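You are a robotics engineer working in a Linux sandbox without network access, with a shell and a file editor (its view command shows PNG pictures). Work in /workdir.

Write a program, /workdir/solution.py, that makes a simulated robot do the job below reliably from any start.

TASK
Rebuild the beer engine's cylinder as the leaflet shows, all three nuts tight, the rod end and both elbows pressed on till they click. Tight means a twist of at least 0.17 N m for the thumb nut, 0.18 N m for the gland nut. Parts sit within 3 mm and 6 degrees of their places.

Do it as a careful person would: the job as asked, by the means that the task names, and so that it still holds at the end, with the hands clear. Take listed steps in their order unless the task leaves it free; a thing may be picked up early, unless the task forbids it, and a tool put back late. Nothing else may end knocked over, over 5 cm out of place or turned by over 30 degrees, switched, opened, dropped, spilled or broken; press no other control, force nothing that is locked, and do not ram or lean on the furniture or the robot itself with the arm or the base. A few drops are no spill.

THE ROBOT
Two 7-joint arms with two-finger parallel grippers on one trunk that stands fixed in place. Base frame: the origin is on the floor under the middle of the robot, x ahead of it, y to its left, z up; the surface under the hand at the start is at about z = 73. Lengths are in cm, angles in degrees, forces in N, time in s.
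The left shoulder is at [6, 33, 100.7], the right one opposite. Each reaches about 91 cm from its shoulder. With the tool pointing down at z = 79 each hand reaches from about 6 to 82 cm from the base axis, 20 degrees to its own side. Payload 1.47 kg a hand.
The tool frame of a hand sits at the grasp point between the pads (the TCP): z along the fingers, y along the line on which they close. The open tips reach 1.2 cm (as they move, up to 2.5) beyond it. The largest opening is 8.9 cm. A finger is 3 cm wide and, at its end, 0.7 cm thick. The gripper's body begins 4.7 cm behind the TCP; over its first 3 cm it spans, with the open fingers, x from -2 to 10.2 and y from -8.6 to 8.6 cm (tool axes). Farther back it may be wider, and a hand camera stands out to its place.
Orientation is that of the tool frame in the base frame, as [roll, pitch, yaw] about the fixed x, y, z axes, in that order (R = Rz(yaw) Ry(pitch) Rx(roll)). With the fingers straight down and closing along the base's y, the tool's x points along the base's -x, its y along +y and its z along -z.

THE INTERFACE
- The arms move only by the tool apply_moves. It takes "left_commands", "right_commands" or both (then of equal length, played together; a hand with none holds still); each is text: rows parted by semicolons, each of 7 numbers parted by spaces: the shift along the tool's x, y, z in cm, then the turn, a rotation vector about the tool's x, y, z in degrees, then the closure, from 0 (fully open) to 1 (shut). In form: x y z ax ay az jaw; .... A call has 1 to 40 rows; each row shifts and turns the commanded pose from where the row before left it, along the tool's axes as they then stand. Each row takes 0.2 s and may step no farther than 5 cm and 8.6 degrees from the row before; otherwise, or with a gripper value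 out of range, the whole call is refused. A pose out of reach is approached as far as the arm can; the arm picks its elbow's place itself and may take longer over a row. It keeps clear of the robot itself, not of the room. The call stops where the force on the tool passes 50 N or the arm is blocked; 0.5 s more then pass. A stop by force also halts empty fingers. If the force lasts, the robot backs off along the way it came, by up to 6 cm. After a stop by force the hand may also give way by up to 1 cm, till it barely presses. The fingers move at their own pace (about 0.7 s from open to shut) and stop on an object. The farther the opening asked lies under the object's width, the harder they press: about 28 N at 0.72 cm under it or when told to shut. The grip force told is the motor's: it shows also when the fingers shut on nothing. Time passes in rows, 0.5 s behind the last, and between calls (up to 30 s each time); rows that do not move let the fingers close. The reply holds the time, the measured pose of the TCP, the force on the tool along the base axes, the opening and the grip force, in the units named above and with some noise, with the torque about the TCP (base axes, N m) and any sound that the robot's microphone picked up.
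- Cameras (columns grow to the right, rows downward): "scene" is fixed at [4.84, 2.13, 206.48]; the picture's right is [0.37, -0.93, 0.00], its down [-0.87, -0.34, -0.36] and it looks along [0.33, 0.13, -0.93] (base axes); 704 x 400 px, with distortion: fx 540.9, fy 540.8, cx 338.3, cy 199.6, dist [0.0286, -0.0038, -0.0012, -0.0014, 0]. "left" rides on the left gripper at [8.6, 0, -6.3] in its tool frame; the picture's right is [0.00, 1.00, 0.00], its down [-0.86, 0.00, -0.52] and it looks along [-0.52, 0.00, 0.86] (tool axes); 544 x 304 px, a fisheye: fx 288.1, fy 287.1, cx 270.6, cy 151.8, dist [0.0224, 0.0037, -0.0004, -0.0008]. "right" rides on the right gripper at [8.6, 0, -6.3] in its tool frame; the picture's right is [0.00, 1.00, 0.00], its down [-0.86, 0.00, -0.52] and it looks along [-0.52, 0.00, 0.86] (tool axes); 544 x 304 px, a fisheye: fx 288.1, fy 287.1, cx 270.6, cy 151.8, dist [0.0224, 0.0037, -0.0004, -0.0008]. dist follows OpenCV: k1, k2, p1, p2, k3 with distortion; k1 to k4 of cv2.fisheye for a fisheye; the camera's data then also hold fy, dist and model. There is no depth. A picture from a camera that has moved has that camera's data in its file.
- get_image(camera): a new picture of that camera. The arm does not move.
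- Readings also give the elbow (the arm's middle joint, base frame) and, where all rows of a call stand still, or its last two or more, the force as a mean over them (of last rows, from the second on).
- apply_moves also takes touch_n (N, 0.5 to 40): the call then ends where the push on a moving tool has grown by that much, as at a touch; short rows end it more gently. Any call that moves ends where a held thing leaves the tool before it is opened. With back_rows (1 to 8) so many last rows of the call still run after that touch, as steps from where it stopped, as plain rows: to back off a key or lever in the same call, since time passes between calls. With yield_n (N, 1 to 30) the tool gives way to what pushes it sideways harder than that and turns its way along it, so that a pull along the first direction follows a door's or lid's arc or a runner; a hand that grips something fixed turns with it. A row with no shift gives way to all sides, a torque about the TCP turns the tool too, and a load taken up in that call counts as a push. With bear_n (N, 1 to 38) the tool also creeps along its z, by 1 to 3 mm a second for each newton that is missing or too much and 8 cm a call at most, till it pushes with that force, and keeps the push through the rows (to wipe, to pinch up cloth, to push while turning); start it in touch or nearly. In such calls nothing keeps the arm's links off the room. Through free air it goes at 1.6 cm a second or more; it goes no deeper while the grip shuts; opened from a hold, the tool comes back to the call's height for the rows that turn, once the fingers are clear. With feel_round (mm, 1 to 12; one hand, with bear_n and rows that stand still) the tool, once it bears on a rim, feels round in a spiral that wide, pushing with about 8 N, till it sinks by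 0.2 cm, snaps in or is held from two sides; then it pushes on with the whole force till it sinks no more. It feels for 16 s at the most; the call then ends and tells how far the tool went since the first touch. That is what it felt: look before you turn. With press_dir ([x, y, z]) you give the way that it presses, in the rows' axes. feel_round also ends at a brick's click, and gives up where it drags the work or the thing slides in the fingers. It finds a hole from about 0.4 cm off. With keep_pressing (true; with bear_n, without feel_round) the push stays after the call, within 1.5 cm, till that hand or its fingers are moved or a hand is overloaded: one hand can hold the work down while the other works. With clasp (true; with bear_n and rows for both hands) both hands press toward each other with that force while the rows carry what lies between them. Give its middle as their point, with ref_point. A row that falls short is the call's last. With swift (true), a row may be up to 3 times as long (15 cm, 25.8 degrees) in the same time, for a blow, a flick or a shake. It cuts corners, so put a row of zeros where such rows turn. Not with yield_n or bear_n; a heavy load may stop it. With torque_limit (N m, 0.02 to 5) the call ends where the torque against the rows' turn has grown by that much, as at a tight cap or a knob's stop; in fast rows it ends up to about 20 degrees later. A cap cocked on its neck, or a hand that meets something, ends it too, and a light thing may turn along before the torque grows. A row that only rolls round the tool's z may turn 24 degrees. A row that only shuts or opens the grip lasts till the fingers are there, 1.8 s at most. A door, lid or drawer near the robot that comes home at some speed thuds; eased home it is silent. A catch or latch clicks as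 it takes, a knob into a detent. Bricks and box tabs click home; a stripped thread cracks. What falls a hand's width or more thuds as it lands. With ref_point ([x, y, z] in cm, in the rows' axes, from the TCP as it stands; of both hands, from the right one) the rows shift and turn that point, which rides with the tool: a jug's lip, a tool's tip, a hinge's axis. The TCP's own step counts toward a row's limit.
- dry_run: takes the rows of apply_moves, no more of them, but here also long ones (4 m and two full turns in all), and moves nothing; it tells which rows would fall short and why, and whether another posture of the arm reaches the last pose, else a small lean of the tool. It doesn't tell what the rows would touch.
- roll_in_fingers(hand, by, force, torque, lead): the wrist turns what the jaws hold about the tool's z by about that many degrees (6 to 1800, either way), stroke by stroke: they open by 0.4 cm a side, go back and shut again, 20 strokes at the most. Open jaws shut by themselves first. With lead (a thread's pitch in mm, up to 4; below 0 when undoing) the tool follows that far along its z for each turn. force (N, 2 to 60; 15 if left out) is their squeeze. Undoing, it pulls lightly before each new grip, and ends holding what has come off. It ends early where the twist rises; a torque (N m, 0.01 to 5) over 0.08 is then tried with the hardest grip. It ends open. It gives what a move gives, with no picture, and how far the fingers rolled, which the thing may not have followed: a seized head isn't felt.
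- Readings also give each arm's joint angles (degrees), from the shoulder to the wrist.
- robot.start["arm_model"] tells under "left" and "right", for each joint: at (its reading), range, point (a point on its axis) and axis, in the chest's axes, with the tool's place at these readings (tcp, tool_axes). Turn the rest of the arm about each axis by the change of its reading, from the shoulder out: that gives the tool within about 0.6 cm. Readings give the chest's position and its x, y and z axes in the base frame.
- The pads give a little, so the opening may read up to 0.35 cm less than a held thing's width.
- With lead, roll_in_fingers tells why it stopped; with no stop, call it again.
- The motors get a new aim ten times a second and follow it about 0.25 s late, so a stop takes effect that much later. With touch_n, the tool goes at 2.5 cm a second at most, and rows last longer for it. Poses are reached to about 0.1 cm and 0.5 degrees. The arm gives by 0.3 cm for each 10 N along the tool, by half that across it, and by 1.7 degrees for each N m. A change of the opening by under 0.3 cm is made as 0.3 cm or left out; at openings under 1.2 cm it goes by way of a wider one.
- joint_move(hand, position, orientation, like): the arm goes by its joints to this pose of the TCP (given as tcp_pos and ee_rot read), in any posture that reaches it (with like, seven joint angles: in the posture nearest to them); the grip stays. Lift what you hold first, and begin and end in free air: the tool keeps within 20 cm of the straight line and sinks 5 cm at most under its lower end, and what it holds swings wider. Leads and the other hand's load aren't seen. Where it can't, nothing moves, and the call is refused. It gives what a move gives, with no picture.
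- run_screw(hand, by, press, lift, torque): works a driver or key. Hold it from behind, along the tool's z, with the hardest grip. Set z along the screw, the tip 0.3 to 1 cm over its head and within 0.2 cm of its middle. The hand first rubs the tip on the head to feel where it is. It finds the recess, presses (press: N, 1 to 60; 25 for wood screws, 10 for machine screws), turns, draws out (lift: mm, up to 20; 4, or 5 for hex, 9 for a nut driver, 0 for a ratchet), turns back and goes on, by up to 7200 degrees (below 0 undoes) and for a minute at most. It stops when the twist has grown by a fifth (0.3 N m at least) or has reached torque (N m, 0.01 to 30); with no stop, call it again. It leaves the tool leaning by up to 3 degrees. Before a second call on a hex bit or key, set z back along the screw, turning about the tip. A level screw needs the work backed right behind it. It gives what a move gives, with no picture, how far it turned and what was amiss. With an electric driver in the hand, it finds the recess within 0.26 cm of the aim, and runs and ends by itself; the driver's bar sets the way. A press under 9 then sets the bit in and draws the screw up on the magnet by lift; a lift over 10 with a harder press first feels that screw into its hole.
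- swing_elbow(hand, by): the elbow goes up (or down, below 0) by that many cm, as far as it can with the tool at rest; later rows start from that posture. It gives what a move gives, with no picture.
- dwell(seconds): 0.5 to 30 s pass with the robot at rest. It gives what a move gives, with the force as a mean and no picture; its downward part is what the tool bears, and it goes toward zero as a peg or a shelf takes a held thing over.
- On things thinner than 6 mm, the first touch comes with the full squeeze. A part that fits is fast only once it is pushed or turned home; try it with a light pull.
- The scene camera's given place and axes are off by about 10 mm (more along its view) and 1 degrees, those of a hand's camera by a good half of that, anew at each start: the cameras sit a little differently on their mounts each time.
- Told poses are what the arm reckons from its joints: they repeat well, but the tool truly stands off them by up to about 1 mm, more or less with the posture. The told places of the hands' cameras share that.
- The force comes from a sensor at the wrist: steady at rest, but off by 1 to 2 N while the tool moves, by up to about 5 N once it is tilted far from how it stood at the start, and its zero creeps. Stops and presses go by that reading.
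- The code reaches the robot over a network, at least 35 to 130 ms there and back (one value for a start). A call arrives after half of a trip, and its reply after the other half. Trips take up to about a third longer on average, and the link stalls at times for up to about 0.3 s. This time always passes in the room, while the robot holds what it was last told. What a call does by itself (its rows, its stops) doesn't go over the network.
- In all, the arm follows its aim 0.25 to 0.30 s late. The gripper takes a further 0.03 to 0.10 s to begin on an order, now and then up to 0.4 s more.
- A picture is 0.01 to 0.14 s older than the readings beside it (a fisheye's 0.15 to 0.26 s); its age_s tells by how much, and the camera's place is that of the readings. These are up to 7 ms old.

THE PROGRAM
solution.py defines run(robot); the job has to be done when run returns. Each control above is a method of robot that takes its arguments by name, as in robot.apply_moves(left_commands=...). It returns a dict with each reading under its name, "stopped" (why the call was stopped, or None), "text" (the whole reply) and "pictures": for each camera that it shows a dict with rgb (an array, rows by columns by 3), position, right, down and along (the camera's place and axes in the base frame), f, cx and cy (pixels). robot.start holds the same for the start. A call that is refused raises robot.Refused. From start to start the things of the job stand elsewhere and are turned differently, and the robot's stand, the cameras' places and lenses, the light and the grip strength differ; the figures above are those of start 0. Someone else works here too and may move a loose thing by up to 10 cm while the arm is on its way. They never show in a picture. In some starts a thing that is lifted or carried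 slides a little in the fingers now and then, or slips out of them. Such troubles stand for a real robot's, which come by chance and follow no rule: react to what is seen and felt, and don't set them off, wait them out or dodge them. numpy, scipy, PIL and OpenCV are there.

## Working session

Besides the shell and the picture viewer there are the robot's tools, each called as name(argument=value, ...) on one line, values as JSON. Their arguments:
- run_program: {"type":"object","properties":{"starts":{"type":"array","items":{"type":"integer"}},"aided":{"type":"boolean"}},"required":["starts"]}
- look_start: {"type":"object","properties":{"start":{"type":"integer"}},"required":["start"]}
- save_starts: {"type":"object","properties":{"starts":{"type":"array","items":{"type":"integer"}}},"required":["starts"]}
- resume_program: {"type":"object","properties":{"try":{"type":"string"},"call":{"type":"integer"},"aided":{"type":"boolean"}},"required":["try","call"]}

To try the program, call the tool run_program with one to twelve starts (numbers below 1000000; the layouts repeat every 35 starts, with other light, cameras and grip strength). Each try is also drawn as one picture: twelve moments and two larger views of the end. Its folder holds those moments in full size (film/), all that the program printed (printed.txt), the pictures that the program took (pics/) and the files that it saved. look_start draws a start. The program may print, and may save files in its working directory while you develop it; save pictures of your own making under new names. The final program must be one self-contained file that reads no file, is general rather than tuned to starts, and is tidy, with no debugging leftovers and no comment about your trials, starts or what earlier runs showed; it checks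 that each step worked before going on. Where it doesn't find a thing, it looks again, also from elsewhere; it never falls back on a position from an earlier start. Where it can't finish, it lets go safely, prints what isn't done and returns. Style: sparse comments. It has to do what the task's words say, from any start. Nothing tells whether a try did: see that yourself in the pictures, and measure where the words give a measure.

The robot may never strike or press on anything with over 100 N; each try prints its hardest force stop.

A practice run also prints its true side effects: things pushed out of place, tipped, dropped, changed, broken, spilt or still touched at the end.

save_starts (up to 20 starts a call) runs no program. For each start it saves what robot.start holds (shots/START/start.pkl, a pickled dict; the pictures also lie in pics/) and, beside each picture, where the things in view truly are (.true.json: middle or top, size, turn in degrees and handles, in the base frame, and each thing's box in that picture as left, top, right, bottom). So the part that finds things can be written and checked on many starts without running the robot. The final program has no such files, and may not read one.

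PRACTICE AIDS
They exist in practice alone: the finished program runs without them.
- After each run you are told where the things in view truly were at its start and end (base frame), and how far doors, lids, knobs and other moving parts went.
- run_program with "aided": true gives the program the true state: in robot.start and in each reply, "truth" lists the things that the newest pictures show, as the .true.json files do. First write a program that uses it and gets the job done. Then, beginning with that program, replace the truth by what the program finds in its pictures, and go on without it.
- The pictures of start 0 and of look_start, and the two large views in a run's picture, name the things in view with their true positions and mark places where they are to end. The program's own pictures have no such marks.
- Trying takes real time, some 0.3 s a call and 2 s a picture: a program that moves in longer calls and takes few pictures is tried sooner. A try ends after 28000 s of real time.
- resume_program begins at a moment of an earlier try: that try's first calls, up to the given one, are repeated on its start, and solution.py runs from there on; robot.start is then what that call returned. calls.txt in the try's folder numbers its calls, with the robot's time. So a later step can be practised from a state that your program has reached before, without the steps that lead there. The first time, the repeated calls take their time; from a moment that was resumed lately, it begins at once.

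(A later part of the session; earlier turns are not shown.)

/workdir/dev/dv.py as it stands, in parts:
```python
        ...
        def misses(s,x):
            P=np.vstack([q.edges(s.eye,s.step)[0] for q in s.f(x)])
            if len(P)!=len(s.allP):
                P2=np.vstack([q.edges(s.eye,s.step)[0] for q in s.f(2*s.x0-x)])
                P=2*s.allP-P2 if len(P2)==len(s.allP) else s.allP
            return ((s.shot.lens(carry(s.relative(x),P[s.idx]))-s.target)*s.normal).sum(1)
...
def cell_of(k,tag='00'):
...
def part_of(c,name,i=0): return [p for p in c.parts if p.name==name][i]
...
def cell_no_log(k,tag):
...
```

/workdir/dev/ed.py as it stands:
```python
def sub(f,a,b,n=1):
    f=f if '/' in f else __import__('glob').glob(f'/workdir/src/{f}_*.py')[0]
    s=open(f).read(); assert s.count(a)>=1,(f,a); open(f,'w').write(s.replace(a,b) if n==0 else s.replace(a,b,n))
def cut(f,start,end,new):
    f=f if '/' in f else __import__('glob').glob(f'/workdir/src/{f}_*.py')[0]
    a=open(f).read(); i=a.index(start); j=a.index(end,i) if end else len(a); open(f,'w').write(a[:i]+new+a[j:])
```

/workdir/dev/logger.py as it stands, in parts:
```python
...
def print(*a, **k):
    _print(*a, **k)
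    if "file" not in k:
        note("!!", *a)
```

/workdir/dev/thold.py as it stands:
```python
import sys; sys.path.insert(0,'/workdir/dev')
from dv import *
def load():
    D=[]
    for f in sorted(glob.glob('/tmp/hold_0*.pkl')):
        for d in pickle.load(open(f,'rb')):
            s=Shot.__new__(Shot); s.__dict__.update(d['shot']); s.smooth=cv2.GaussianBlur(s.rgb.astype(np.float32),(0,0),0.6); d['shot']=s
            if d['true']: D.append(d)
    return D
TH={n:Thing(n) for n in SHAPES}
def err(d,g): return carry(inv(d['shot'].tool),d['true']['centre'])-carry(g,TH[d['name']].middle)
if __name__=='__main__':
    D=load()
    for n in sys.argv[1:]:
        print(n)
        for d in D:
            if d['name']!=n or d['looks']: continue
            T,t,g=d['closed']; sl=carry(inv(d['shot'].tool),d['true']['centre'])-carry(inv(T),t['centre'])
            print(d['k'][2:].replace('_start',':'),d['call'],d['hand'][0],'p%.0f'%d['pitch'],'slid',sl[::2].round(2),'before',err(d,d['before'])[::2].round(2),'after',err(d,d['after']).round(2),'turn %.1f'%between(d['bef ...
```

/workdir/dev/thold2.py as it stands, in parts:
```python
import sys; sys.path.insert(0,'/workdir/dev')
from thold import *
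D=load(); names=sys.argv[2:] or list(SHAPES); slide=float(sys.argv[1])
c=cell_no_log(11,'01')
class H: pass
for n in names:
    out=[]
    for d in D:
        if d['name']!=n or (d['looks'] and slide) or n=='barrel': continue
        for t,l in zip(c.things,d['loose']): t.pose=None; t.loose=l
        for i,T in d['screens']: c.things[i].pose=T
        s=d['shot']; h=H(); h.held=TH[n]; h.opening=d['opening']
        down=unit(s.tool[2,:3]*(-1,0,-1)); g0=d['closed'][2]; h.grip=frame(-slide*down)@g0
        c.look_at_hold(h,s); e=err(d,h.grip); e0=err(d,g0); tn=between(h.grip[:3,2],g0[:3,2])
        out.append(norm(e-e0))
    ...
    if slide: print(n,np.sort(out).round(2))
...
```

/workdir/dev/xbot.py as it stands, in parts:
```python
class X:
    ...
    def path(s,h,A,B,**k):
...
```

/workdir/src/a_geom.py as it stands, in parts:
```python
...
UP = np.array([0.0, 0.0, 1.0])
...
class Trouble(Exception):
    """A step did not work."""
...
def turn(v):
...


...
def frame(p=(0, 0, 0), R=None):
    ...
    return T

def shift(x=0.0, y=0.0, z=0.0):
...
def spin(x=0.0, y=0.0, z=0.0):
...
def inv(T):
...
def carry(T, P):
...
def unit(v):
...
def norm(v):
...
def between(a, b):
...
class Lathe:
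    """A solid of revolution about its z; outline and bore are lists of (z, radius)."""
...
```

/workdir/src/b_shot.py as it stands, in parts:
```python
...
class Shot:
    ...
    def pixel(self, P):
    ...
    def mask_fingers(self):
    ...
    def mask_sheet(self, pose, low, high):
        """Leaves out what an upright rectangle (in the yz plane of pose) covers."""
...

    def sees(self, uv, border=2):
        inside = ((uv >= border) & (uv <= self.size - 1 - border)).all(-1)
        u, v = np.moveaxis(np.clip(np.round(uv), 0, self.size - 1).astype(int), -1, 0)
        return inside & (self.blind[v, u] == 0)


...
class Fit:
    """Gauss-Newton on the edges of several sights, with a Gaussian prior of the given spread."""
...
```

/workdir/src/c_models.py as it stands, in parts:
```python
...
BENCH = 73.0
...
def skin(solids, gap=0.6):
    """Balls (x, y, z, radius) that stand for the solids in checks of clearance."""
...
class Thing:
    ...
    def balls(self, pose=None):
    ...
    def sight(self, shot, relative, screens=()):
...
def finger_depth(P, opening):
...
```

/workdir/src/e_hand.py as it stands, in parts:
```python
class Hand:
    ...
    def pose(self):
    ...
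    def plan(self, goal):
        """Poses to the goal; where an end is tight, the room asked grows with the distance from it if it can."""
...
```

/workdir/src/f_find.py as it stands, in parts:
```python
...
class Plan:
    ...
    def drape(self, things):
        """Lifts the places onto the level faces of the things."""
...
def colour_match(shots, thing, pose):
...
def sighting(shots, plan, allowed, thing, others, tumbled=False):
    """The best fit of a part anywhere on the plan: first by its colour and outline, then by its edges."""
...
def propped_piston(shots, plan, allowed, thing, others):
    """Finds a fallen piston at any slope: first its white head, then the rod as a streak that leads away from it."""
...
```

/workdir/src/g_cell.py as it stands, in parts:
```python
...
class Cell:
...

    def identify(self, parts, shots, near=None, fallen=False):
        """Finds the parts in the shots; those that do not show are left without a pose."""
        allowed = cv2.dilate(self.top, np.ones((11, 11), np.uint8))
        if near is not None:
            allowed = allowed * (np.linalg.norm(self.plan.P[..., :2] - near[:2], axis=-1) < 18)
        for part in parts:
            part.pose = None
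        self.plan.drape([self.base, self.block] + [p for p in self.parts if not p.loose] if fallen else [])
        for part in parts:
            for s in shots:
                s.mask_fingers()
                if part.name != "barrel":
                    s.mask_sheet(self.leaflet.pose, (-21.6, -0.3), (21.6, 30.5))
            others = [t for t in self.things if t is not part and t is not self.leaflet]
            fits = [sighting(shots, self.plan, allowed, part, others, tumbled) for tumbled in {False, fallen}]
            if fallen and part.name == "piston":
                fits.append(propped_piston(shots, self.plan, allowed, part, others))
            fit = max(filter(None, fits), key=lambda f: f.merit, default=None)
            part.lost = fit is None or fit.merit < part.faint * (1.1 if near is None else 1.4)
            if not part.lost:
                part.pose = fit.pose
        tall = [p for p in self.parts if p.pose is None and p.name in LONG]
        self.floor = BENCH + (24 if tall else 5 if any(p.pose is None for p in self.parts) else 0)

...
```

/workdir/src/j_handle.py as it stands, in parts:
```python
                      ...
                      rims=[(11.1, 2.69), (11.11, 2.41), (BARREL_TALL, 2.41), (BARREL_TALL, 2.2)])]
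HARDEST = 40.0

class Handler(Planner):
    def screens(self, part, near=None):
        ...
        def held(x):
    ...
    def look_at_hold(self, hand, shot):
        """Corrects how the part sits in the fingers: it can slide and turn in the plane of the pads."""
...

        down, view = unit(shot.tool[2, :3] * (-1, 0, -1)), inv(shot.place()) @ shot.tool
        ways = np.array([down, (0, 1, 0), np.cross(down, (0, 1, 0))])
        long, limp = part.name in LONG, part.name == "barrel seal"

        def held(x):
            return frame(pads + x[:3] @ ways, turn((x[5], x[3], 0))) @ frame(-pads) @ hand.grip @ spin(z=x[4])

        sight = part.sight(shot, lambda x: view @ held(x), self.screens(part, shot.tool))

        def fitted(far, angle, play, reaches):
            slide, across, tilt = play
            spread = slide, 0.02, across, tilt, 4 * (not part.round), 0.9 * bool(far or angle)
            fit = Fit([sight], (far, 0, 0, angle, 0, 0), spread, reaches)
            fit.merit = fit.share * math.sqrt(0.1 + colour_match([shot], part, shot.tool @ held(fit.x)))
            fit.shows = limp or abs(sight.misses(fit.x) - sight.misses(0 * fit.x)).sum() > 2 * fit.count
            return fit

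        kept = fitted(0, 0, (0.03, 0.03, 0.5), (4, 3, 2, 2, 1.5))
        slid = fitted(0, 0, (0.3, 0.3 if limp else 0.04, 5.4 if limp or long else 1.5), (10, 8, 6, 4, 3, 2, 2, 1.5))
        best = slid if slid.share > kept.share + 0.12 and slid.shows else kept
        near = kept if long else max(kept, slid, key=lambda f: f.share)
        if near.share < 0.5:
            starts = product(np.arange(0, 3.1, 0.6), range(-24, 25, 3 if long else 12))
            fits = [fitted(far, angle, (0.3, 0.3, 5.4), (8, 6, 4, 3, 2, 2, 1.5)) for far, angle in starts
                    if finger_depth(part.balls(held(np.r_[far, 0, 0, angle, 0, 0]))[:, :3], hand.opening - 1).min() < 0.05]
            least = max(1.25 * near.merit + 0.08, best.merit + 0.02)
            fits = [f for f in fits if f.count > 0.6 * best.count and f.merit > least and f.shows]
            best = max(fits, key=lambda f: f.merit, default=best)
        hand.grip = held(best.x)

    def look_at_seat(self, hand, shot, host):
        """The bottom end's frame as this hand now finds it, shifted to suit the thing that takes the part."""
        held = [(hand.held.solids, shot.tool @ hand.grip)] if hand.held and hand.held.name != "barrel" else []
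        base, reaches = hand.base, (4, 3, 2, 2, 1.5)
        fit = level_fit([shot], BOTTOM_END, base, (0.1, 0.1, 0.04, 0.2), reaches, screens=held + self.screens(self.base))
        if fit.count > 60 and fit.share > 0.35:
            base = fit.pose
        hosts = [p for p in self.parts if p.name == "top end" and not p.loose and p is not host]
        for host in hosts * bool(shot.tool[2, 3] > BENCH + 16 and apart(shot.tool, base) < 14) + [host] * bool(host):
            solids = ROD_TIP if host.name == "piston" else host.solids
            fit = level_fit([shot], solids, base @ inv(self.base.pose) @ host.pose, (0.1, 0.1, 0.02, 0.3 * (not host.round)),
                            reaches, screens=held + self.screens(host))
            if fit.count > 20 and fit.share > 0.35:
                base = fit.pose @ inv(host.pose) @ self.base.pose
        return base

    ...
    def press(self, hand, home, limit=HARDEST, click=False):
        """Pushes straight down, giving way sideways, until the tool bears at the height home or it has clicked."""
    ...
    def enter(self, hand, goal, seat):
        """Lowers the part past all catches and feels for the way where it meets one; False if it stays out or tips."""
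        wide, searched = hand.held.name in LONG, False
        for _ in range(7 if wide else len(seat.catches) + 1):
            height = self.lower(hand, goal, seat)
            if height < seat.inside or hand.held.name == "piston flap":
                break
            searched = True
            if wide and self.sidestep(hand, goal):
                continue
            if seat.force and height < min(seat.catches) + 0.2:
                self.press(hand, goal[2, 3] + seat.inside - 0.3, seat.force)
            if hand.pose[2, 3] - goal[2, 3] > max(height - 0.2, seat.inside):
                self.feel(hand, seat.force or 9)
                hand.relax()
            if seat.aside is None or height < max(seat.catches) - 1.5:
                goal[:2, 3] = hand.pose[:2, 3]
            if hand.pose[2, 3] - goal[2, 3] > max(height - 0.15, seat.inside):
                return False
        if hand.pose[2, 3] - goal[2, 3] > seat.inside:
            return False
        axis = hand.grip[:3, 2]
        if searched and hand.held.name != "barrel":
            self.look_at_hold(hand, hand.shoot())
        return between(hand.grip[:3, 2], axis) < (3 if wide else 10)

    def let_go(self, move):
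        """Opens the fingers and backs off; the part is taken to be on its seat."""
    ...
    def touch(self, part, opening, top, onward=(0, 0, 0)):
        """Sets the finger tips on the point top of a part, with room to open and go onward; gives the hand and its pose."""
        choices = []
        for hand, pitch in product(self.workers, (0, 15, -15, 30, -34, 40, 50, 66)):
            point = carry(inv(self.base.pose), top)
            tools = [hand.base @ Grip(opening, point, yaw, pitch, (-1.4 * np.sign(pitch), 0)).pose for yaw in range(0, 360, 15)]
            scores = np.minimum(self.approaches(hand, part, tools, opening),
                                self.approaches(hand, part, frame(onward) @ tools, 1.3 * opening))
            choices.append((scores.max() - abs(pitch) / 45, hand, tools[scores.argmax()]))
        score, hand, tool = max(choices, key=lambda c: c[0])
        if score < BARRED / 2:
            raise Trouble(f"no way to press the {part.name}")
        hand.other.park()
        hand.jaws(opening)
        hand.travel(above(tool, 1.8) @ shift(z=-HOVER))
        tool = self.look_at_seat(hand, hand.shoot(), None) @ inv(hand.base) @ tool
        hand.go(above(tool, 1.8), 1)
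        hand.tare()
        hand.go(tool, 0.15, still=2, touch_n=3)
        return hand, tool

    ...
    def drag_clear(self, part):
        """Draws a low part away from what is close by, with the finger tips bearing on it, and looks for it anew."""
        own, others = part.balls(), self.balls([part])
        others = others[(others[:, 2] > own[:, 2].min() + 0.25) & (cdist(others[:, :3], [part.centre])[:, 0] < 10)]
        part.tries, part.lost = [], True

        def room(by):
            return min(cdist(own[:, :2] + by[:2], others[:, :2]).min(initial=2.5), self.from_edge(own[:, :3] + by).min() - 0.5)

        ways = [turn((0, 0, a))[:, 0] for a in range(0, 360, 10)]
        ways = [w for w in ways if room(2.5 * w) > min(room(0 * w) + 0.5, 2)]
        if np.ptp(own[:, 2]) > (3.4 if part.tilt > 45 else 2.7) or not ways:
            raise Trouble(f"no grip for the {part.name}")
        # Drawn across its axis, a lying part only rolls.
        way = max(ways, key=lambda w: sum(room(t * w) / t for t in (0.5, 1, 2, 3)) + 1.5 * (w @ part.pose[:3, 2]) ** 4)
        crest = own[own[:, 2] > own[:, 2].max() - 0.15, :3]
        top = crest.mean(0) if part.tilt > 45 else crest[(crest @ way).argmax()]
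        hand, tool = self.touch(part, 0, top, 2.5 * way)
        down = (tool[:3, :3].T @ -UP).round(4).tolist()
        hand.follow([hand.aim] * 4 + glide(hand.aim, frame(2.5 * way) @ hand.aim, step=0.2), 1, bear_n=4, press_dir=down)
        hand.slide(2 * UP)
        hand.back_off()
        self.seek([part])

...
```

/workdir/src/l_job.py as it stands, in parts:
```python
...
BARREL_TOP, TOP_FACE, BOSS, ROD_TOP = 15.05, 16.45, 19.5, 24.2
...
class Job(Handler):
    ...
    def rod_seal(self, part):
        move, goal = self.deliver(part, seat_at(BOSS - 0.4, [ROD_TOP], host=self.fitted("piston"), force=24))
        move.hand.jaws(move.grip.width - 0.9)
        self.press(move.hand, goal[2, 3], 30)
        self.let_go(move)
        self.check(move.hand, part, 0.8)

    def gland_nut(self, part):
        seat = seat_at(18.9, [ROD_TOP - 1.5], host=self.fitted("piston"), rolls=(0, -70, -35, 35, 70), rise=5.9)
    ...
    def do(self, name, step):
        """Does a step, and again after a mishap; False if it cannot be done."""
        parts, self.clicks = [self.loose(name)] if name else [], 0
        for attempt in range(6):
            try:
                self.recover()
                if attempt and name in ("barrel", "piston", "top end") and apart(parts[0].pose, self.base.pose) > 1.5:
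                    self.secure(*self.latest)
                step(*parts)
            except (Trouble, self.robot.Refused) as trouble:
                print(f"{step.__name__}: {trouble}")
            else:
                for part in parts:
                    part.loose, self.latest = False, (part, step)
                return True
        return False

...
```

View /tmp/m.png

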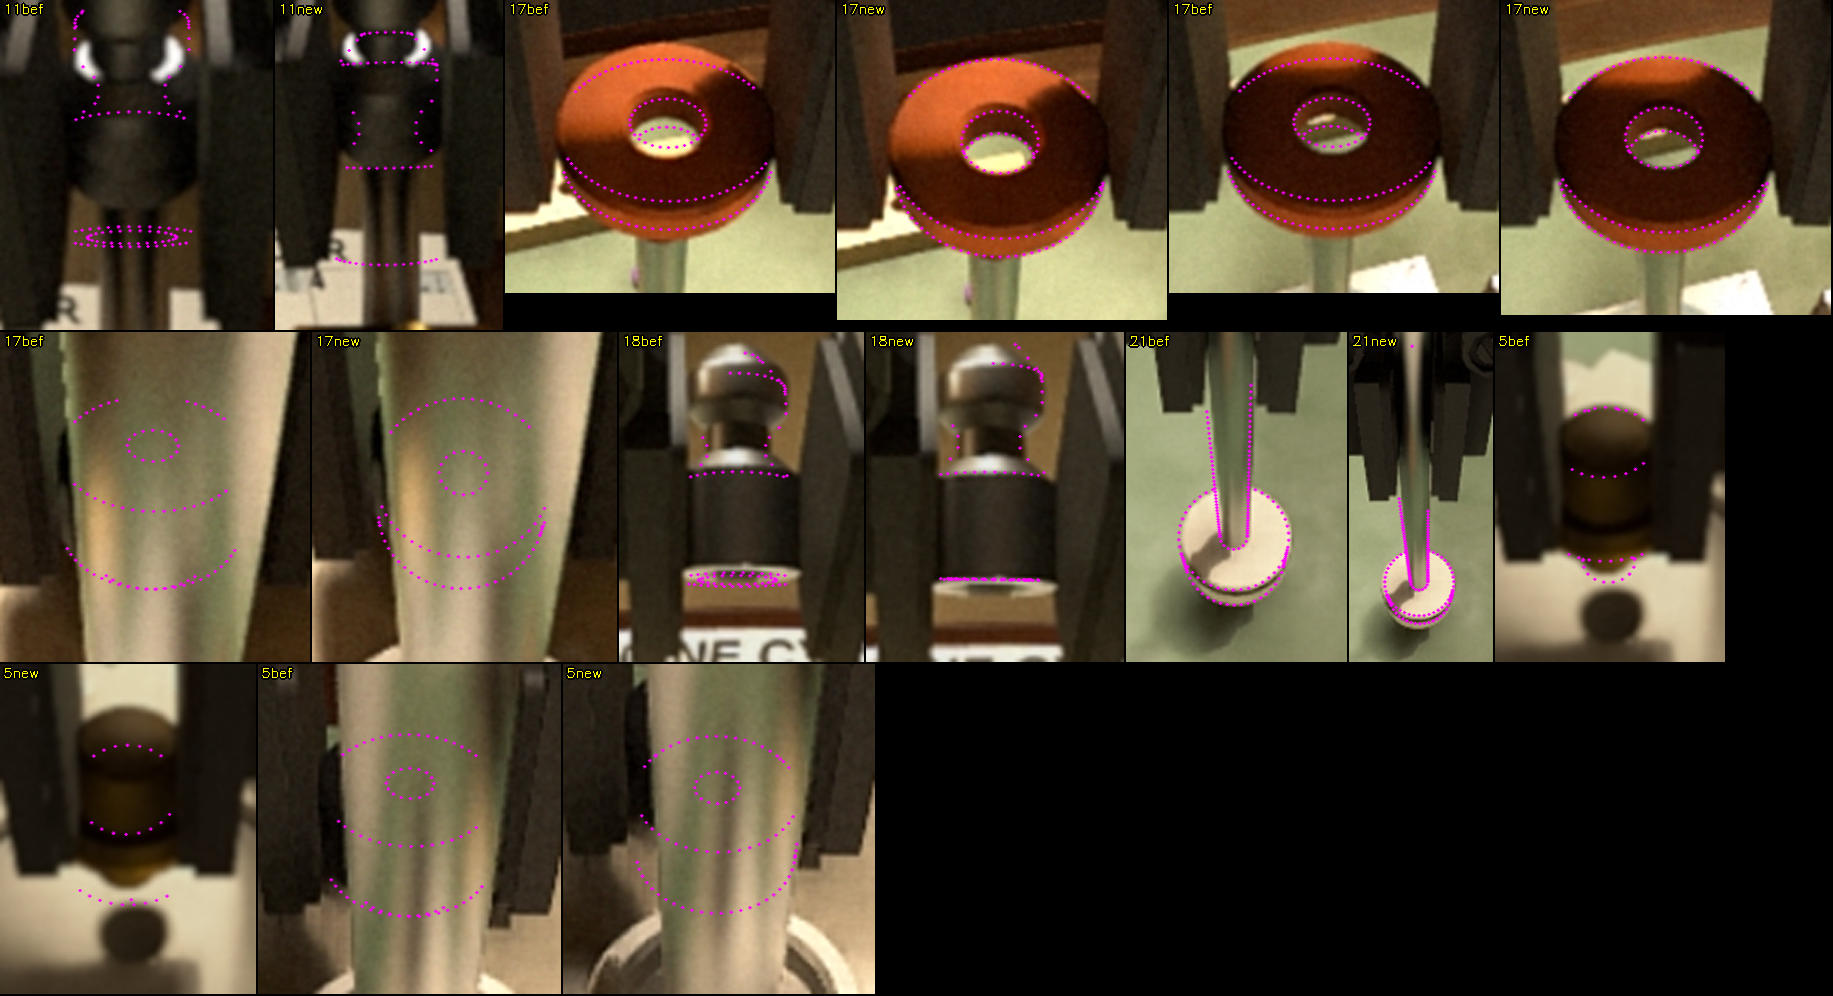

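```bash
cd /workdir && cat > /tmp/e.py <<'EOF'
import sys; sys.path.insert(0,'/workdir/dev')
from ed import *
cut('j','''        def fitted(far, angle, play''','''    def look_at_seat(''','''        def fitted(far, angle, play, reaches):
            slide, across, tilt, roll = play
            fit = Fit([sight], (far, 0, 0, angle, 0, 0), (slide, 0.02, across, tilt, 4 * (not part.round), roll), reaches)
            fit.merit = fit.share * math.sqrt(0.1 + colour_match([shot], part, shot.tool @ held(fit.x)))
            fit.shows = fit.count > 20 and abs(sight.misses(fit.x) - sight.misses(0 * fit.x)).mean() > 2
            return fit

        kept = fitted(0, 0, (0.03, 0.03, 0.5, 0), (4, 3, 2, 2, 1.5))
        slid = fitted(0, 0, (0.3, 0.3 if limp else 0.04, 5.4 if limp or long else 1.5, 0), (10, 8, 6, 4, 3, 2, 2, 1.5))
        best = slid if slid.share > kept.share + 0.12 and (limp or slid.shows) else kept
        near = [kept] if long else [kept, slid]
        if max(f.share for f in near) < 0.5:
            starts = product(np.arange(0, 3.1, 0.6), range(-24, 25, 3 if long else 12))
            fits = [fitted(far, angle, (0.3, 0.3, 5.4, 0.9), (8, 6, 4, 3, 2, 2, 1.5)) for far, angle in starts
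                    if finger_depth(part.balls(held(np.r_[far, 0, 0, angle, 0, 0]))[:, :3], hand.opening - 1).min() < 0.05]
            near += [f for f in fits if not f.shows]
            least = max(1.25 * max(f.merit for f in near) + 0.08, best.merit + 0.02)
            best = max([f for f in fits if f.count > 0.6 * best.count and f.merit > least], key=lambda f: f.merit, default=best)
        hand.grip = held(best.x)

''')
EOF
python3 /tmp/e.py; export OMP_NUM_THREADS=1 OPENBLAS_NUM_THREADS=1; (python3 dev/thold2.py 2.5 piston > /tmp/o2.txt 2>&1;  python3 dev/thold2.py 0.9 >> /tmp/o2.txt 2>&1 ) &  python3 dev/thold2.py 0; wait; sed 's/  */ /g; s/0\././g' /tmp/o2.txt
```

```text
barrel seal 24
inlet valve 17
barrel 0
piston 24
   17 200 2 [ 0.08 -0.06] [ 0.11 -0.06] turn 14 true tilt 8
   17 202 3 [ 0.08 -0.09] [ 0.05 -0.01] turn 13 true tilt 1
piston flap 21
top end 17
thumb nut 33
rod seal 15
gland nut 14
   11 921 1 [ 0.42 -1.13] [ 0.42 -1.13] turn 0 true tilt 55
   11 993 0 [-1.33  1.37] [-1.46  0.96] turn 25 true tilt 107
   11 995 1 [-1.33  1.38] [-0.15 -0.77] turn 4 true tilt 127
   11 1385 0 [ 0.  -0.1] [ 0.11 -0.  ] turn 1 true tilt 1
   13 807 0 [ 0.13 -0.22] [ 0.05 -0.01] turn 1 true tilt 1
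   16 785 0 [ 0.27 -0.16] [ 0.28 -0.15] turn 0 true tilt 1
   18 954 0 [-0.01 -0.07] [0.18 0.07] turn 7 true tilt 1
   18 956 1 [ 0.04 -0.1 ] [0.14 0.13] turn 8 true tilt 6
   18 969 2 [ 0.03 -0.09] [0.11 0.01] turn 0 true tilt 7
rod end 19
inlet elbow 32
outlet elbow 35
piston [2.5 2.5 2.5 2.5 2.5 2.5 2.5 2.5 2.5 2.5 2.5 2.5]
barrel seal [.03 .04 .05 .06 .06 .07 .07 .08 .09 .11 .12 .13 .14 .17 .25 .26 .28 .29 .37 .39 .39 .47 .47 .51]
inlet valve [.09 .1 .1 .15 .18 .19 .23 .24 .24 .24 .29 .34 .9 1.15]
barrel []
piston [.9 .9 .9 .9 .9 .9 .9 .9 .9 .9 .9 .9]
piston flap [.02 .02 .02 .03 .04 .08 .08 .08 .13 .15 .16 .18 .22]
top end [. .01 .04 .04 .06 .06 .06 .08 .1 .11 .12 .13]
thumb nut [.01 .02 .03 .04 .06 .07 .08 .08 .08 .09 .09 .09 .1 .1 .11 .13 .14 .15 .15 .15 .16 .16 .17 .18]
rod seal [.16 .2 .24 .26 .26 .27 .29 .32 .33 .35 .35 .82]
gland nut [.05 .06 .07 .08 .09 .15 .18 .21 .22 .24 .3 .31]
rod end [.2 .23 .24 .25 .27 .28 .3 .33 .36 .36 .38 .43 .63 .78]
inlet elbow [.01 .04 .05 .05 .05 .05 .06 .06 .08 .08 .08 .09 .11 .11 .13 .17 .18 .18 .2 .22 .23 .37 .4 .45 .48 .48 .5 .54 .6 .9 ]
outlet elbow [.09 .1 .12 .12 .14 .14 .15 .16 .18 .18 .18 .2 .2 .2 .22 .23 .23 .26 .29 .32 .37 .43 .47 .47 .48 .52 .55 .56 .59 .72 .9 .9 .9 ]
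```

```bash
cd /workdir && cat > /tmp/a.py <<'EOF'
import sys; sys.path.insert(0,'/workdir/dev')
import dv
from thold import *
D=[d for d in load() if d['name']=='piston']
c=cell_no_log(11,'01')
class H: pass
new=Handler.look_at_hold
g=dict(dv.__dict__); exec(open('/workdir/dev/keep/v34/j_handle.py').read(),g); old=g['Handler'].look_at_hold
L=[]; oi=Fit.__init__
def ni(s,*a,**k): oi(s,*a,**k); L.append(s)
Fit.__init__=ni
for d in D:
    s=d['shot']; p=TH['piston']; o=[]
    for t,l in zip(c.things,d['loose']): t.pose=None; t.loose=l
    for i,T in d['screens']: c.things[i].pose=T
    down=unit(s.tool[2,:3]*(-1,0,-1))
    for f in (old,new):
        L.clear(); h=H(); h.held=p; h.opening=d['opening']; h.grip=frame(-2.5*down)@d['closed'][2]; f(c,h,s); o.append(norm(err(d,h.grip)).round(1))
    print(d['k'][9:],d['looks'],*o,'%.2f %.2f'%(L[0].share,L[1].share),L[1].x[0].round(2),L[1].shows,len(L))
EOF
python3 /tmp/a.py
```

```text
Traceback (most recent call last):
  File "/tmp/a.py", line 18, in <module>
    L.clear(); h=H(); h.held=p; h.opening=d['opening']; h.grip=frame(-2.5*down)@d['closed'][2]; f(c,h,s); o.append(norm(err(d,h.grip)).round(1))
                                                                                                                   ^^^^^^^^^^^^^^^^^^^^^^^^^
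AttributeError: 'float' object has no attribute 'round'
```

```bash
cd /workdir && sed -i 's/o.append(norm(err(d,h.grip)).round(1))/o.append(round(norm(err(d,h.grip)),1))/' /tmp/a.py; python3 /tmp/a.py
```

```text
11 0 0.3 2.6 0.37 0.38 -0.09 False 104
11 1 0.2 2.5 0.50 0.53 0.05 True 104
13 0 2.5 2.5 0.62 0.63 0.07 False 2
13 1 2.5 2.5 0.58 0.59 -0.0 False 2
14 0 2.6 2.6 0.63 0.62 -0.03 False 2
14 1 2.5 2.5 0.56 0.58 0.05 False 2
16 0 0.1 2.5 0.49 0.50 -0.04 False 104
16 1 0.5 2.5 0.27 0.27 -0.03 False 104
17 0 2.5 2.5 0.63 0.65 0.09 False 2
17 1 2.6 2.6 0.53 0.53 0.02 False 2
18 0 2.5 2.5 0.62 0.60 -0.09 False 2
18 1 2.5 2.5 0.55 0.54 -0.09 False 2
19 0 2.5 2.5 0.62 0.64 0.06 False 2
19 1 0.4 2.5 0.47 0.56 0.01 False 104
21 0 0.5 2.5 0.27 0.28 -0.06 False 104
21 1 2.6 2.6 0.51 0.46 0.08 False 2
22 0 2.5 2.5 0.64 0.64 0.07 False 2
22 1 2.5 2.5 0.58 0.59 0.04 False 2
5 0 2.5 2.5 0.57 0.58 0.03 False 2
5 1 2.5 2.5 0.57 0.43 0.05 False 2
6 0 2.6 2.6 0.54 0.54 -0.01 False 2
6 1 2.5 2.5 0.53 0.54 -0.03 False 2
7 0 0.3 2.5 0.46 0.47 0.01 False 104
7 1 0.1 0.1 0.44 0.43 -0.04 False 104
```

```bash
cd /workdir && cat > /tmp/e.py <<'EOF'
import sys; sys.path.insert(0,'/workdir/dev')
from ed import *
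sub('j','abs(sight.misses(fit.x) - sight.misses(0 * fit.x)).mean() > 2','np.percentile(abs(sight.misses(fit.x) - sight.misses(0 * fit.x)), 85) > 4')
sub('j','if max(f.share for f in near) < 0.5:','if max(f.share for f in near) < 0.5 + 0.15 * long:')
EOF
python3 /tmp/e.py; export OMP_NUM_THREADS=1 OPENBLAS_NUM_THREADS=1; (python3 /tmp/a.py | cut -d' ' -f4 | tr '\n' ' ' > /tmp/o2.txt 2>&1;  python3 dev/thold2.py 0.4 >> /tmp/o2.txt 2>&1 ) &  python3 dev/thold2.py 0; wait; sed 's/  */ /g; s/0\././g' /tmp/o2.txt
```

```text
barrel seal 24
inlet valve 17
barrel 0
piston 24
   17 200 2 [ 0.08 -0.06] [ 0.11 -0.06] turn 14 true tilt 8
   17 202 3 [ 0.08 -0.09] [ 0.05 -0.01] turn 13 true tilt 1
piston flap 21
top end 17
thumb nut 33
rod seal 15
gland nut 14
   11 921 1 [ 0.42 -1.13] [ 0.42 -1.13] turn 0 true tilt 55
   11 993 0 [-1.33  1.37] [-1.46  0.96] turn 25 true tilt 107
   11 995 1 [-1.33  1.38] [-0.15 -0.77] turn 4 true tilt 127
   16 785 0 [ 0.27 -0.16] [ 0.28 -0.15] turn 0 true tilt 1
   18 954 0 [-0.01 -0.07] [0.18 0.07] turn 7 true tilt 1
   18 956 1 [ 0.04 -0.1 ] [0.14 0.13] turn 8 true tilt 6
rod end 19
inlet elbow 32
outlet elbow 35
2.6 2.5 2.5 .1 2.6 2.5 2.5 2.5 2.5 .3 2.5 2.5 2.5 2.5 2.5 2.6 2.5 2.5 2.5 2.5 2.6 .2 2.5 .1 barrel seal [.02 .03 .03 .05 .06 .07 .07 .08 .08 .09 .09 .13 .14 .25 .25 .26 .26 .34 .37 .39 .41 .45 .46 .54]
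inlet valve [.01 .02 .04 .04 .05 .05 .06 .07 .08 .09 .16 .17 .4 .4 ]
barrel []
piston [.4 .4 .4 .4 .4 .4 .4 .4 .4 .4 .4 .4]
piston flap [.01 .01 .01 .01 .01 .01 .01 .02 .03 .04 .06 .07 .09]
top end [. .01 .03 .04 .04 .05 .07 .11 .37 .39 .4 .41]
thumb nut [.01 .01 .01 .01 .01 .01 .02 .02 .02 .03 .03 .03 .03 .04 .04 .04 .04 .04 .04 .05 .06 .06 .07 .12]
rod seal [.01 .02 .02 .06 .06 .06 .09 .26 .3 .39 .4 .4 ]
gland nut [.01 .02 .02 .03 .03 .04 .04 .04 .07 .07 .19 .19]
rod end [.02 .02 .06 .09 .15 .17 .21 .24 .27 .27 .32 .4 .61 .75]
inlet elbow [.02 .02 .02 .02 .02 .03 .03 .04 .04 .05 .05 .05 .06 .06 .06 .07 .08 .08 .13 .4 .4 .4 .4 .4 .4 .4 .4 .4 .4 .4 ]
outlet elbow [.01 .02 .03 .03 .03 .03 .03 .05 .06 .07 .07 .07 .07 .08 .08 .11 .15 .39 .4 .4 .4 .4 .4 .4 .4 .4 .4 .4 .4 .4 .4 .4 .41]
```

```bash
cd /workdir && cat > /tmp/e.py <<'EOF'
import sys; sys.path.insert(0,'/workdir/dev')
from ed import *
sub('j','HARDEST = 40.0','''PISTON_HEAD = [Lathe([(0, 2.02), (2.65, 2.02), (2.66, 0.5), (4.5, 0.5)], rims=[(0, 2.02), (2.65, 2.02), (2.66, 0.5)])]
HARDEST = 40.0''')
sub('j','''self.screens(part, shot.tool))

        def fitted''','''self.screens(part, shot.tool))
        if part.name == "piston":
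            sight.solids = PISTON_HEAD

        def fitted''')
sub('j','''        slid = fitted(0, 0, (0.3, 0.3 if limp else 0.04, 5.4 if limp or long else 1.5, 0), (10, 8, 6, 4, 3, 2, 2, 1.5))
''','''        play = (0.3, 0.3, 5.4, 0) if limp else (1.5, 0.03, 0.1, 0.3) if long else (0.3, 0.04, 1.5, 0)
        slid = fitted(0, 0, play, (10, 8, 6, 4, 3, 2, 2, 1.5))
''')
sub('j','''        near = [kept] if long else [kept, slid]
        if max(f.share for f in near) < 0.5 + 0.15 * long:''','''        if max(kept.share, slid.share) < 0.5:''')
sub('j','near += [f for f in fits if not f.shows]','near = [kept, slid] + [f for f in fits if not f.shows]')
sub('j','(0.03, 0.03, 0.5, 0)','(0.03, 0.03, 0.1 if long else 0.5, 0)')
EOF
python3 /tmp/e.py; cat > /tmp/a.py <<'EOF'
import sys; sys.path.insert(0,'/workdir/dev')
from thold import *
D=[d for d in load() if d['name']=='piston']
c=cell_no_log(11,'01')
class H: pass
L=[]; oi=Fit.__init__
def ni(s,*a,**k): oi(s,*a,**k); L.append(s)
Fit.__init__=ni
for d in D:
    s=d['shot']; p=TH['piston']; o=[]
    for t,l in zip(c.things,d['loose']): t.pose=None; t.loose=l
    for i,T in d['screens']: c.things[i].pose=T
    down=unit(s.tool[2,:3]*(-1,0,-1))
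    for far,a in ((0,0),(1,0),(2.5,0),(0,5),(0,-5),(0,12)):
        L.clear(); h=H(); h.held=p; h.opening=d['opening']; g=d['closed'][2]; h.grip=frame(-far*down)@shift(z=1.8)@spin(y=a)@shift(z=-1.8)@g; c.look_at_hold(h,s)
        e=(inv(g)@h.grip)[:3,3]; o.append('%4.1f %4.1f (%.2f)'%(norm(e[:2]),e[2],L[1].share))
    print('%2s'%d['k'][9:],d['looks'],' | '.join(o))
EOF
python3 /tmp/a.py
```

```text
11 0  0.0 -0.0 (0.84) |  0.0  1.0 (0.83) |  0.2 -0.4 (0.43) |  0.1  0.0 (0.22) |  0.1  0.0 (0.33) |  0.1  0.0 (0.13)
11 1  0.0 -0.0 (0.72) |  0.0  1.0 (0.73) |  0.0  0.0 (0.72) |  0.1  0.0 (0.31) |  0.1  0.0 (0.35) |  3.2  0.3 (0.29)
13 0  0.0 -0.0 (0.85) |  0.0  1.0 (0.84) |  0.1 -0.3 (0.47) |  0.0  0.0 (0.31) |  0.0  0.0 (0.37) |  0.0  0.0 (0.08)
13 1  0.0 -0.0 (0.79) |  0.0  1.0 (0.81) |  0.1  0.1 (0.41) |  0.1  0.0 (0.27) |  0.0  0.0 (0.46) |  0.0  0.0 (0.31)
14 0  0.0 -0.0 (0.84) |  0.0  1.0 (0.86) |  0.1 -0.3 (0.46) |  0.1  0.0 (0.19) |  0.1 -0.4 (0.23) |  0.1  0.0 (0.04)
14 1  0.0 -0.0 (0.67) |  0.0  1.0 (0.66) |  0.1 -0.4 (0.37) |  0.6 -1.2 (0.35) |  0.6 -1.1 (0.35) |  0.6 -1.2 (0.30)
16 0  0.0  0.0 (0.85) |  0.0  1.0 (0.83) |  0.1  0.1 (0.80) |  0.1 -0.0 (0.16) |  0.2 -0.4 (0.22) |  0.1 -0.0 (0.15)
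16 1  0.0 -0.0 (0.67) |  0.0  1.0 (0.66) |  0.0  2.5 (0.38) |  0.3 -0.6 (0.39) |  0.3 -0.6 (0.12) |  0.1  0.0 (0.20)
17 0  0.0 -0.0 (0.84) |  0.0 -0.0 (0.85) |  0.1 -0.3 (0.46) |  0.0 -0.0 (0.08) |  0.0 -0.0 (0.29) |  0.0 -0.0 (0.10)
17 1  0.0  0.0 (0.74) |  0.0  0.0 (0.74) |  0.0  0.1 (0.34) |  0.0  0.0 (0.20) |  0.0  0.0 (0.36) |  0.0  0.0 (0.31)
18 0  0.0 -0.0 (0.75) |  0.1  0.0 (0.76) |  0.1  0.1 (0.49) |  0.1  0.1 (0.33) |  0.1  0.1 (0.28) |  0.1  0.1 (0.08)
18 1  0.0  0.0 (0.74) |  0.0  1.0 (0.71) |  0.2 -0.4 (0.35) |  0.2 -0.5 (0.26) |  0.1 -0.0 (0.35) |  0.1 -0.0 (0.29)
19 0  0.0  0.0 (0.85) |  0.0  1.0 (0.84) |  0.0  0.0 (0.84) |  0.0 -0.0 (0.21) |  0.0 -0.0 (0.33) |  0.0 -0.0 (0.12)
19 1  0.0 -0.0 (0.81) |  0.0  1.0 (0.78) |  0.0  2.5 (0.40) |  0.1 -0.5 (0.38) |  0.1 -0.5 (0.27) |  3.2  0.3 (0.31)
21 0  0.0 -0.0 (0.80) |  0.0  1.0 (0.81) |  0.1 -0.0 (0.80) |  0.1 -0.1 (0.15) |  0.1 -0.1 (0.32) |  0.1 -0.1 (0.12)
21 1  0.0 -0.0 (0.77) |  0.0  1.0 (0.76) |  0.1  0.1 (0.47) |  1.4 -2.8 (0.52) |  0.1 -0.4 (0.28) |  0.1 -0.4 (0.27)
22 0  0.0 -0.0 (0.80) |  0.0 -0.0 (0.79) |  0.1 -0.3 (0.47) |  0.1  0.0 (0.32) |  0.1  0.0 (0.34) |  0.1  0.0 (0.09)
22 1  0.0 -0.0 (0.70) |  0.0 -0.2 (0.69) |  0.1 -0.4 (0.40) |  0.1 -0.5 (0.25) |  0.1 -0.5 (0.36) |  0.1 -0.5 (0.33)
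 5 0  0.0 -0.0 (0.75) |  0.0  1.0 (0.76) |  0.0 -0.0 (0.75) |  0.1 -0.0 (0.04) |  0.1  0.0 (0.28) |  0.1 -0.0 (0.07)
 5 1  0.0 -0.0 (0.71) |  0.0  1.0 (0.72) |  0.0 -0.0 (0.72) |  0.1 -0.1 (0.34) |  0.1 -0.1 (0.16) |  0.1 -0.1 (0.23)
 6 0  0.0 -0.0 (0.76) |  0.0  1.0 (0.77) |  0.0  0.0 (0.76) |  0.1  0.1 (0.06) |  0.1  0.1 (0.32) |  0.1  0.1 (0.11)
 6 1  0.0  0.0 (0.64) |  0.0  1.0 (0.64) |  0.1  0.2 (0.46) |  0.0  0.1 (0.33) |  0.0  0.1 (0.35) |  0.0  0.1 (0.27)
 7 0  0.0 -0.0 (0.81) |  0.1  0.0 (0.81) |  0.1 -0.3 (0.43) |  0.1  0.0 (0.14) |  0.1  0.0 (0.36) |  0.1  0.0 (0.10)
 7 1  0.0 -0.0 (0.75) |  0.1  0.0 (0.75) |  0.1  0.0 (0.32) |  0.1 -0.0 (0.09) |  0.1 -0.0 (0.36) |  0.1 -0.1 (0.29)
```

```bash
cd /workdir && cat > /tmp/e.py <<'EOF'
import sys; sys.path.insert(0,'/workdir/dev')
from ed import *
sub('l','''        self.press(move.hand, goal[2, 3], 30)
        self.let_go(move)
''','''        self.press(move.hand, goal[2, 3], 30)
        if move.hand.pose[2, 3] > goal[2, 3] + 3.5:
            raise Trouble("the rod seal has caught on the rod's tip")
        self.let_go(move)
''')
sub('l','''[ROD_TOP], host=self.fitted("piston"), force=24))
        if not self.clicks:''','''[ROD_TOP], host=self.fitted("piston"), force=10))
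        if not self.clicks:''')
sub('j','''        if hand.pose[2, 3] - goal[2, 3] > seat.inside:
            return False
''','''        if hand.pose[2, 3] - goal[2, 3] > seat.inside:
            return False
        if hand.pose[2, 3] - goal[2, 3] < -0.6:
            raise Trouble(f"the {hand.held.name} has given way in the fingers")
''')
sub('l','except (Trouble, self.robot.Refused) as trouble:','except Exception as trouble:')
sub('j','''            choices.append((scores.max()''','''            own = part.balls(hand.base @ inv(self.base.pose) @ part.pose)
            scores -= [3 * ((finger_depth(carry(inv(T), own[:, :3]), opening) - own[:, 3]).min() < -0.15) for T in tools]
            choices.append((scores.max()''')
cut('j','''        # Drawn across its axis''','''        down = (tool[:3, :3].T''','''        # A lying part only rolls when it is drawn across its axis, unless it is held down by its spout.
        hand = None
        if part.name.endswith("elbow") and part.tilt > 45 and part.pose[2, 0] > 0:
            way = max(ways, key=gain)
            with suppress(Trouble):
                hand, tool = self.touch(part, 0, carry(part.pose @ part.solids[1].at, 1.7 * UP) + 0.6 * UP, 2.5 * way)
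        if hand is None:
            way = max(ways, key=lambda w: gain(w) + 1.5 * (w @ part.pose[:3, 2]) ** 4)
            crest = own[own[:, 2] > own[:, 2].max() - 0.15, :3]
            hand, tool = self.touch(part, 0, crest.mean(0) if part.tilt > 45 else crest[(crest @ way).argmax()], 2.5 * way)
''')
sub('j','''        ways = [turn((0, 0, a))[:, 0] for a in range(0, 360, 10)]
''','''        def gain(way):
            return sum(room(t * way) / t for t in (0.5, 1, 2, 3))

        ways = [turn((0, 0, a))[:, 0] for a in range(0, 360, 10)]
''')
sub('b','''    def sees(self''','''    def mask_thing(self, thing):
        """Leaves out what a thing covers."""
        for solid in (s for s in thing.solids if not isinstance(s, Mouth)):
            uv = self.pixel(carry(thing.pose, skin([solid])[:, :3]))
            uv = uv[(abs(uv - self.centre) < self.size).all(1)]
            if len(uv):
                cv2.fillConvexPoly(self.blind, cv2.convexHull(np.round(uv).astype(np.int32)), 1)

    def sees(self''')
cut('g','''        self.plan.drape([self.base''','''            part.lost = fit is None''','''        for part in parts:
            fit = self.spot(part, shots, allowed, fallen)
''')
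sub('g','''    def identify(self''','''    def spot(self, part, shots, allowed, fallen):
        """The best sighting of a part. A fallen one may lie on the fixture, whose own edges mislead, though."""
        others = [t for t in self.things if t is not part and t is not self.leaflet]
        fixture = [t for t in others if t.pose is not None and not t.loose]
        fits = []
        for on_fixture in (True, False) if fallen else (False,):
            self.plan.drape(fixture * on_fixture)
            for s in shots:
                s.mask_fingers()
                if part.name != "barrel":
                    s.mask_sheet(self.leaflet.pose, (-21.6, -0.3), (21.6, 30.5))
                for thing in fixture * (fallen and not on_fixture):
                    s.mask_thing(thing)
            found = [sighting(shots, self.plan, allowed, part, others, tumbled) for tumbled in {False, fallen}]
            if fallen and part.name == "piston":
                found.append(propped_piston(shots, self.plan, allowed, part, others))
            fits += filter(None, found)
        return max(fits, key=lambda f: f.merit, default=None)

    def identify(self''')
EOF
python3 /tmp/e.py; cat dev/tsurvey.py; cat > /tmp/a.py <<'EOF'
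import sys; sys.path.insert(0,'/workdir/dev')
import dv
from dv import *
c,S=cell_of(11,'16'); p=part_of(c,'rod end'); B=inv(c.base.pose)
os_=dv.sighting
def ns(*a):
    f=os_(*a)
    if f: print('     ',carry(B@f.pose,p.middle).round(1),'t%.0f m%.2f n%d v%d'%(between(f.pose[:3,2],UP),f.merit,f.count,len(f.shares)),np.round(f.shares,2))
    return f
dv.sighting=ns
for lo,hi in ((973,982),(1026,1033),(1045,1093),(1100,1111),(1118,1155),(1173,1182),(1206,1215),(1230,1240)):
    sh=[s for n,s in S.items() if lo<=n<=hi and s.tool[2,3]>BENCH+28]
    t=time.time(); print(hi,len(sh)); c.identify([p],sh,c.base.pose[:3,3] if len(sh)<5 else None,True); print('  ->',None if p.lost else carry(B,p.centre).round(1),'%.0fs'%(time.time()-t))
EOF
python3 /tmp/a.py
```

```text
import sys; sys.path.insert(0,'/workdir/dev')
from dv import *
FIX=pickle.load(open('/workdir/dev/keep/fix.pkl','rb'))
class R: pass
def load(d):
    k=int(d.split('start')[1]); log=pickle.load(open(sorted(glob.glob(d+'/log*.pkl'))[0],'rb'))[:50]
    f='/tmp/sv2_%s.pkl'%os.path.basename(d)
    n=len(log)
    for i,(name,kw,r) in enumerate(log):
        if name=='apply_moves' and isinstance(r,dict) and min(r['left_opening'],r['right_opening'])<8: n=i; break
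    log=log[:n]
    if os.path.exists(f): mounts,base=pickle.load(open(f,'rb')); shots=log_shots(log,mounts)
    else:
        shots=log_shots(log); base=FIX[k%35].copy(); base[2,3]=73; mounts={'scene':np.zeros(6)}
        for h in HANDS:
            m=[s for s in shots if s.cam==h]
            if m: base=calibrate(m,base).pose; mounts[h]=m[0].mount
        pickle.dump((mounts,base),open(f,'wb')); shots=log_shots(log,mounts)
    truth={}
    for r in [log[0][2]]+[r for n,_,r in log if n=='get_image']:
        for t in r.get('truth') or []: truth[(t['name'],tuple(t['centre']))]=t
    r=R(); r.start=log[0][2]; c=Job(r); c.base.pose=base
    return c,[s for s in shots if s.cam!='scene'],list(truth.values())
def test(d):
    c,shots,truth=load(d); t0=time.time()
    c.leaflet.pose = spot_leaflet(shots, c.base.pose).pose
    c.block.pose = c.base.pose@shift(BLOCK_X)
    c.plan = Plan(c.base.pose, (-36, 34), (-42, 58), 0.2); c.top = bench_top(shots, c.plan)
    c.identify(c.parts, shots); out=[]
    for p in c.parts:
        if p.pose is None: out.append(p.name+' LOST'); continue
        ts=[t for t in truth if t['name'].endswith(p.name)]
        if not ts: continue
        t=min(ts,key=lambda t:norm(t['centre']-p.centre)); e=p.centre-t['centre']
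        lim=0.45 if 'elbow' in p.name or p.name=='top end' else 0.25
        if norm(e)>lim or (abs(p.tilt-t['tilt'])>4 and 'elbow' not in p.name): out.append('%s %s t%.0f/%d'%(p.name,e.round(2),p.tilt,t['tilt']))
    print(os.path.basename(d),'%.0fs'%(time.time()-t0),' | '.join(out),flush=True)
if __name__=='__main__':
    for pat in sys.argv[1:]:
        for d in sorted(glob.glob('/workdir/runs/'+pat)): test(d)
982 3
      [-15.7   0.5   0.9] t97 m0.63 n56 v1 [0.67]
      [-16.1   0.6   1.8] t0 m0.54 n59 v1 [0.59]
      [-15.8   0.7   0.9] t97 m0.62 n49 v1 [0.64]
      [-14.9   0.4   1.9] t12 m0.64 n61 v1 [0.66]
  -> [-14.9   0.4   1.9] 3s
1033 3
      [-7.7  2.5  1.3] t110 m0.32 n72 v1 [0.31]
      [-7.9  0.5  2.6] t163 m0.38 n110 v2 [0.43 0.33]
      [ 2.8 -8.4  1.3] t104 m0.17 n43 v1 [0.45]
  -> None 4s
1093 15
      [ 9.8 44.8  0.9] t97 m0.41 n216 v4 [0.38 0.51 0.53 0.48]
      [ 9.4 44.   1.8] t0 m0.34 n257 v5 [0.53 0.41 0.5  0.48 0.44]
      [ 9.9 45.6  0.9] t97 m0.44 n186 v3 [0.54 0.51 0.52]
      [ 9.4 44.   1.8] t0 m0.34 n257 v5 [0.53 0.41 0.5  0.48 0.44]
  -> [ 9.9 45.6  0.9] 6s
1111 3
      [-1.7 17.2  0.9] t97 m0.50 n65 v1 [0.48]
      [-1.5  7.4  2.3] t3 m0.32 n60 v1 [0.32]
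      [-12.8   7.4   0.9] t97 m0.00 n60 v1 [0.]
  -> [-1.7 17.2  0.9] 3s
1155 15
      [ 9.8 45.   0.9] t97 m0.47 n250 v4 [0.33 0.63 0.57 0.63]
      [ 9.7 44.8  1.4] t102 m0.42 n308 v5 [0.3  0.29 0.61 0.53 0.63]
      [ 9.8 45.   0.9] t97 m0.47 n250 v4 [0.33 0.63 0.57 0.63]
      [ 9.7 44.8  1.4] t102 m0.42 n308 v5 [0.3  0.29 0.61 0.53 0.63]
  -> [ 9.8 45.   0.9] 6s
1182 3
      [-15.2  -3.5   1.6] t145 m0.77 n38 v1 [0.77]
      [-15.   -3.4   1.6] t144 m0.74 n45 v1 [0.74]
  -> [-15.2  -3.5   1.6] 3s
1215 3
      [-1.4 -3.5 17.4] t93 m0.49 n91 v1 [0.47]
      [-0.7  4.4 18.2] t2 m0.36 n71 v1 [0.34]
  -> [-1.4 -3.5 17.4] 3s
1240 3
      [4.4 6.8 1.5] t93 m0.47 n151 v2 [0.47 0.44]
      [-0.8 -3.2 18.2] t3 m0.37 n51 v1 [0.35]
  -> [4.4 6.8 1.5] 4s
```

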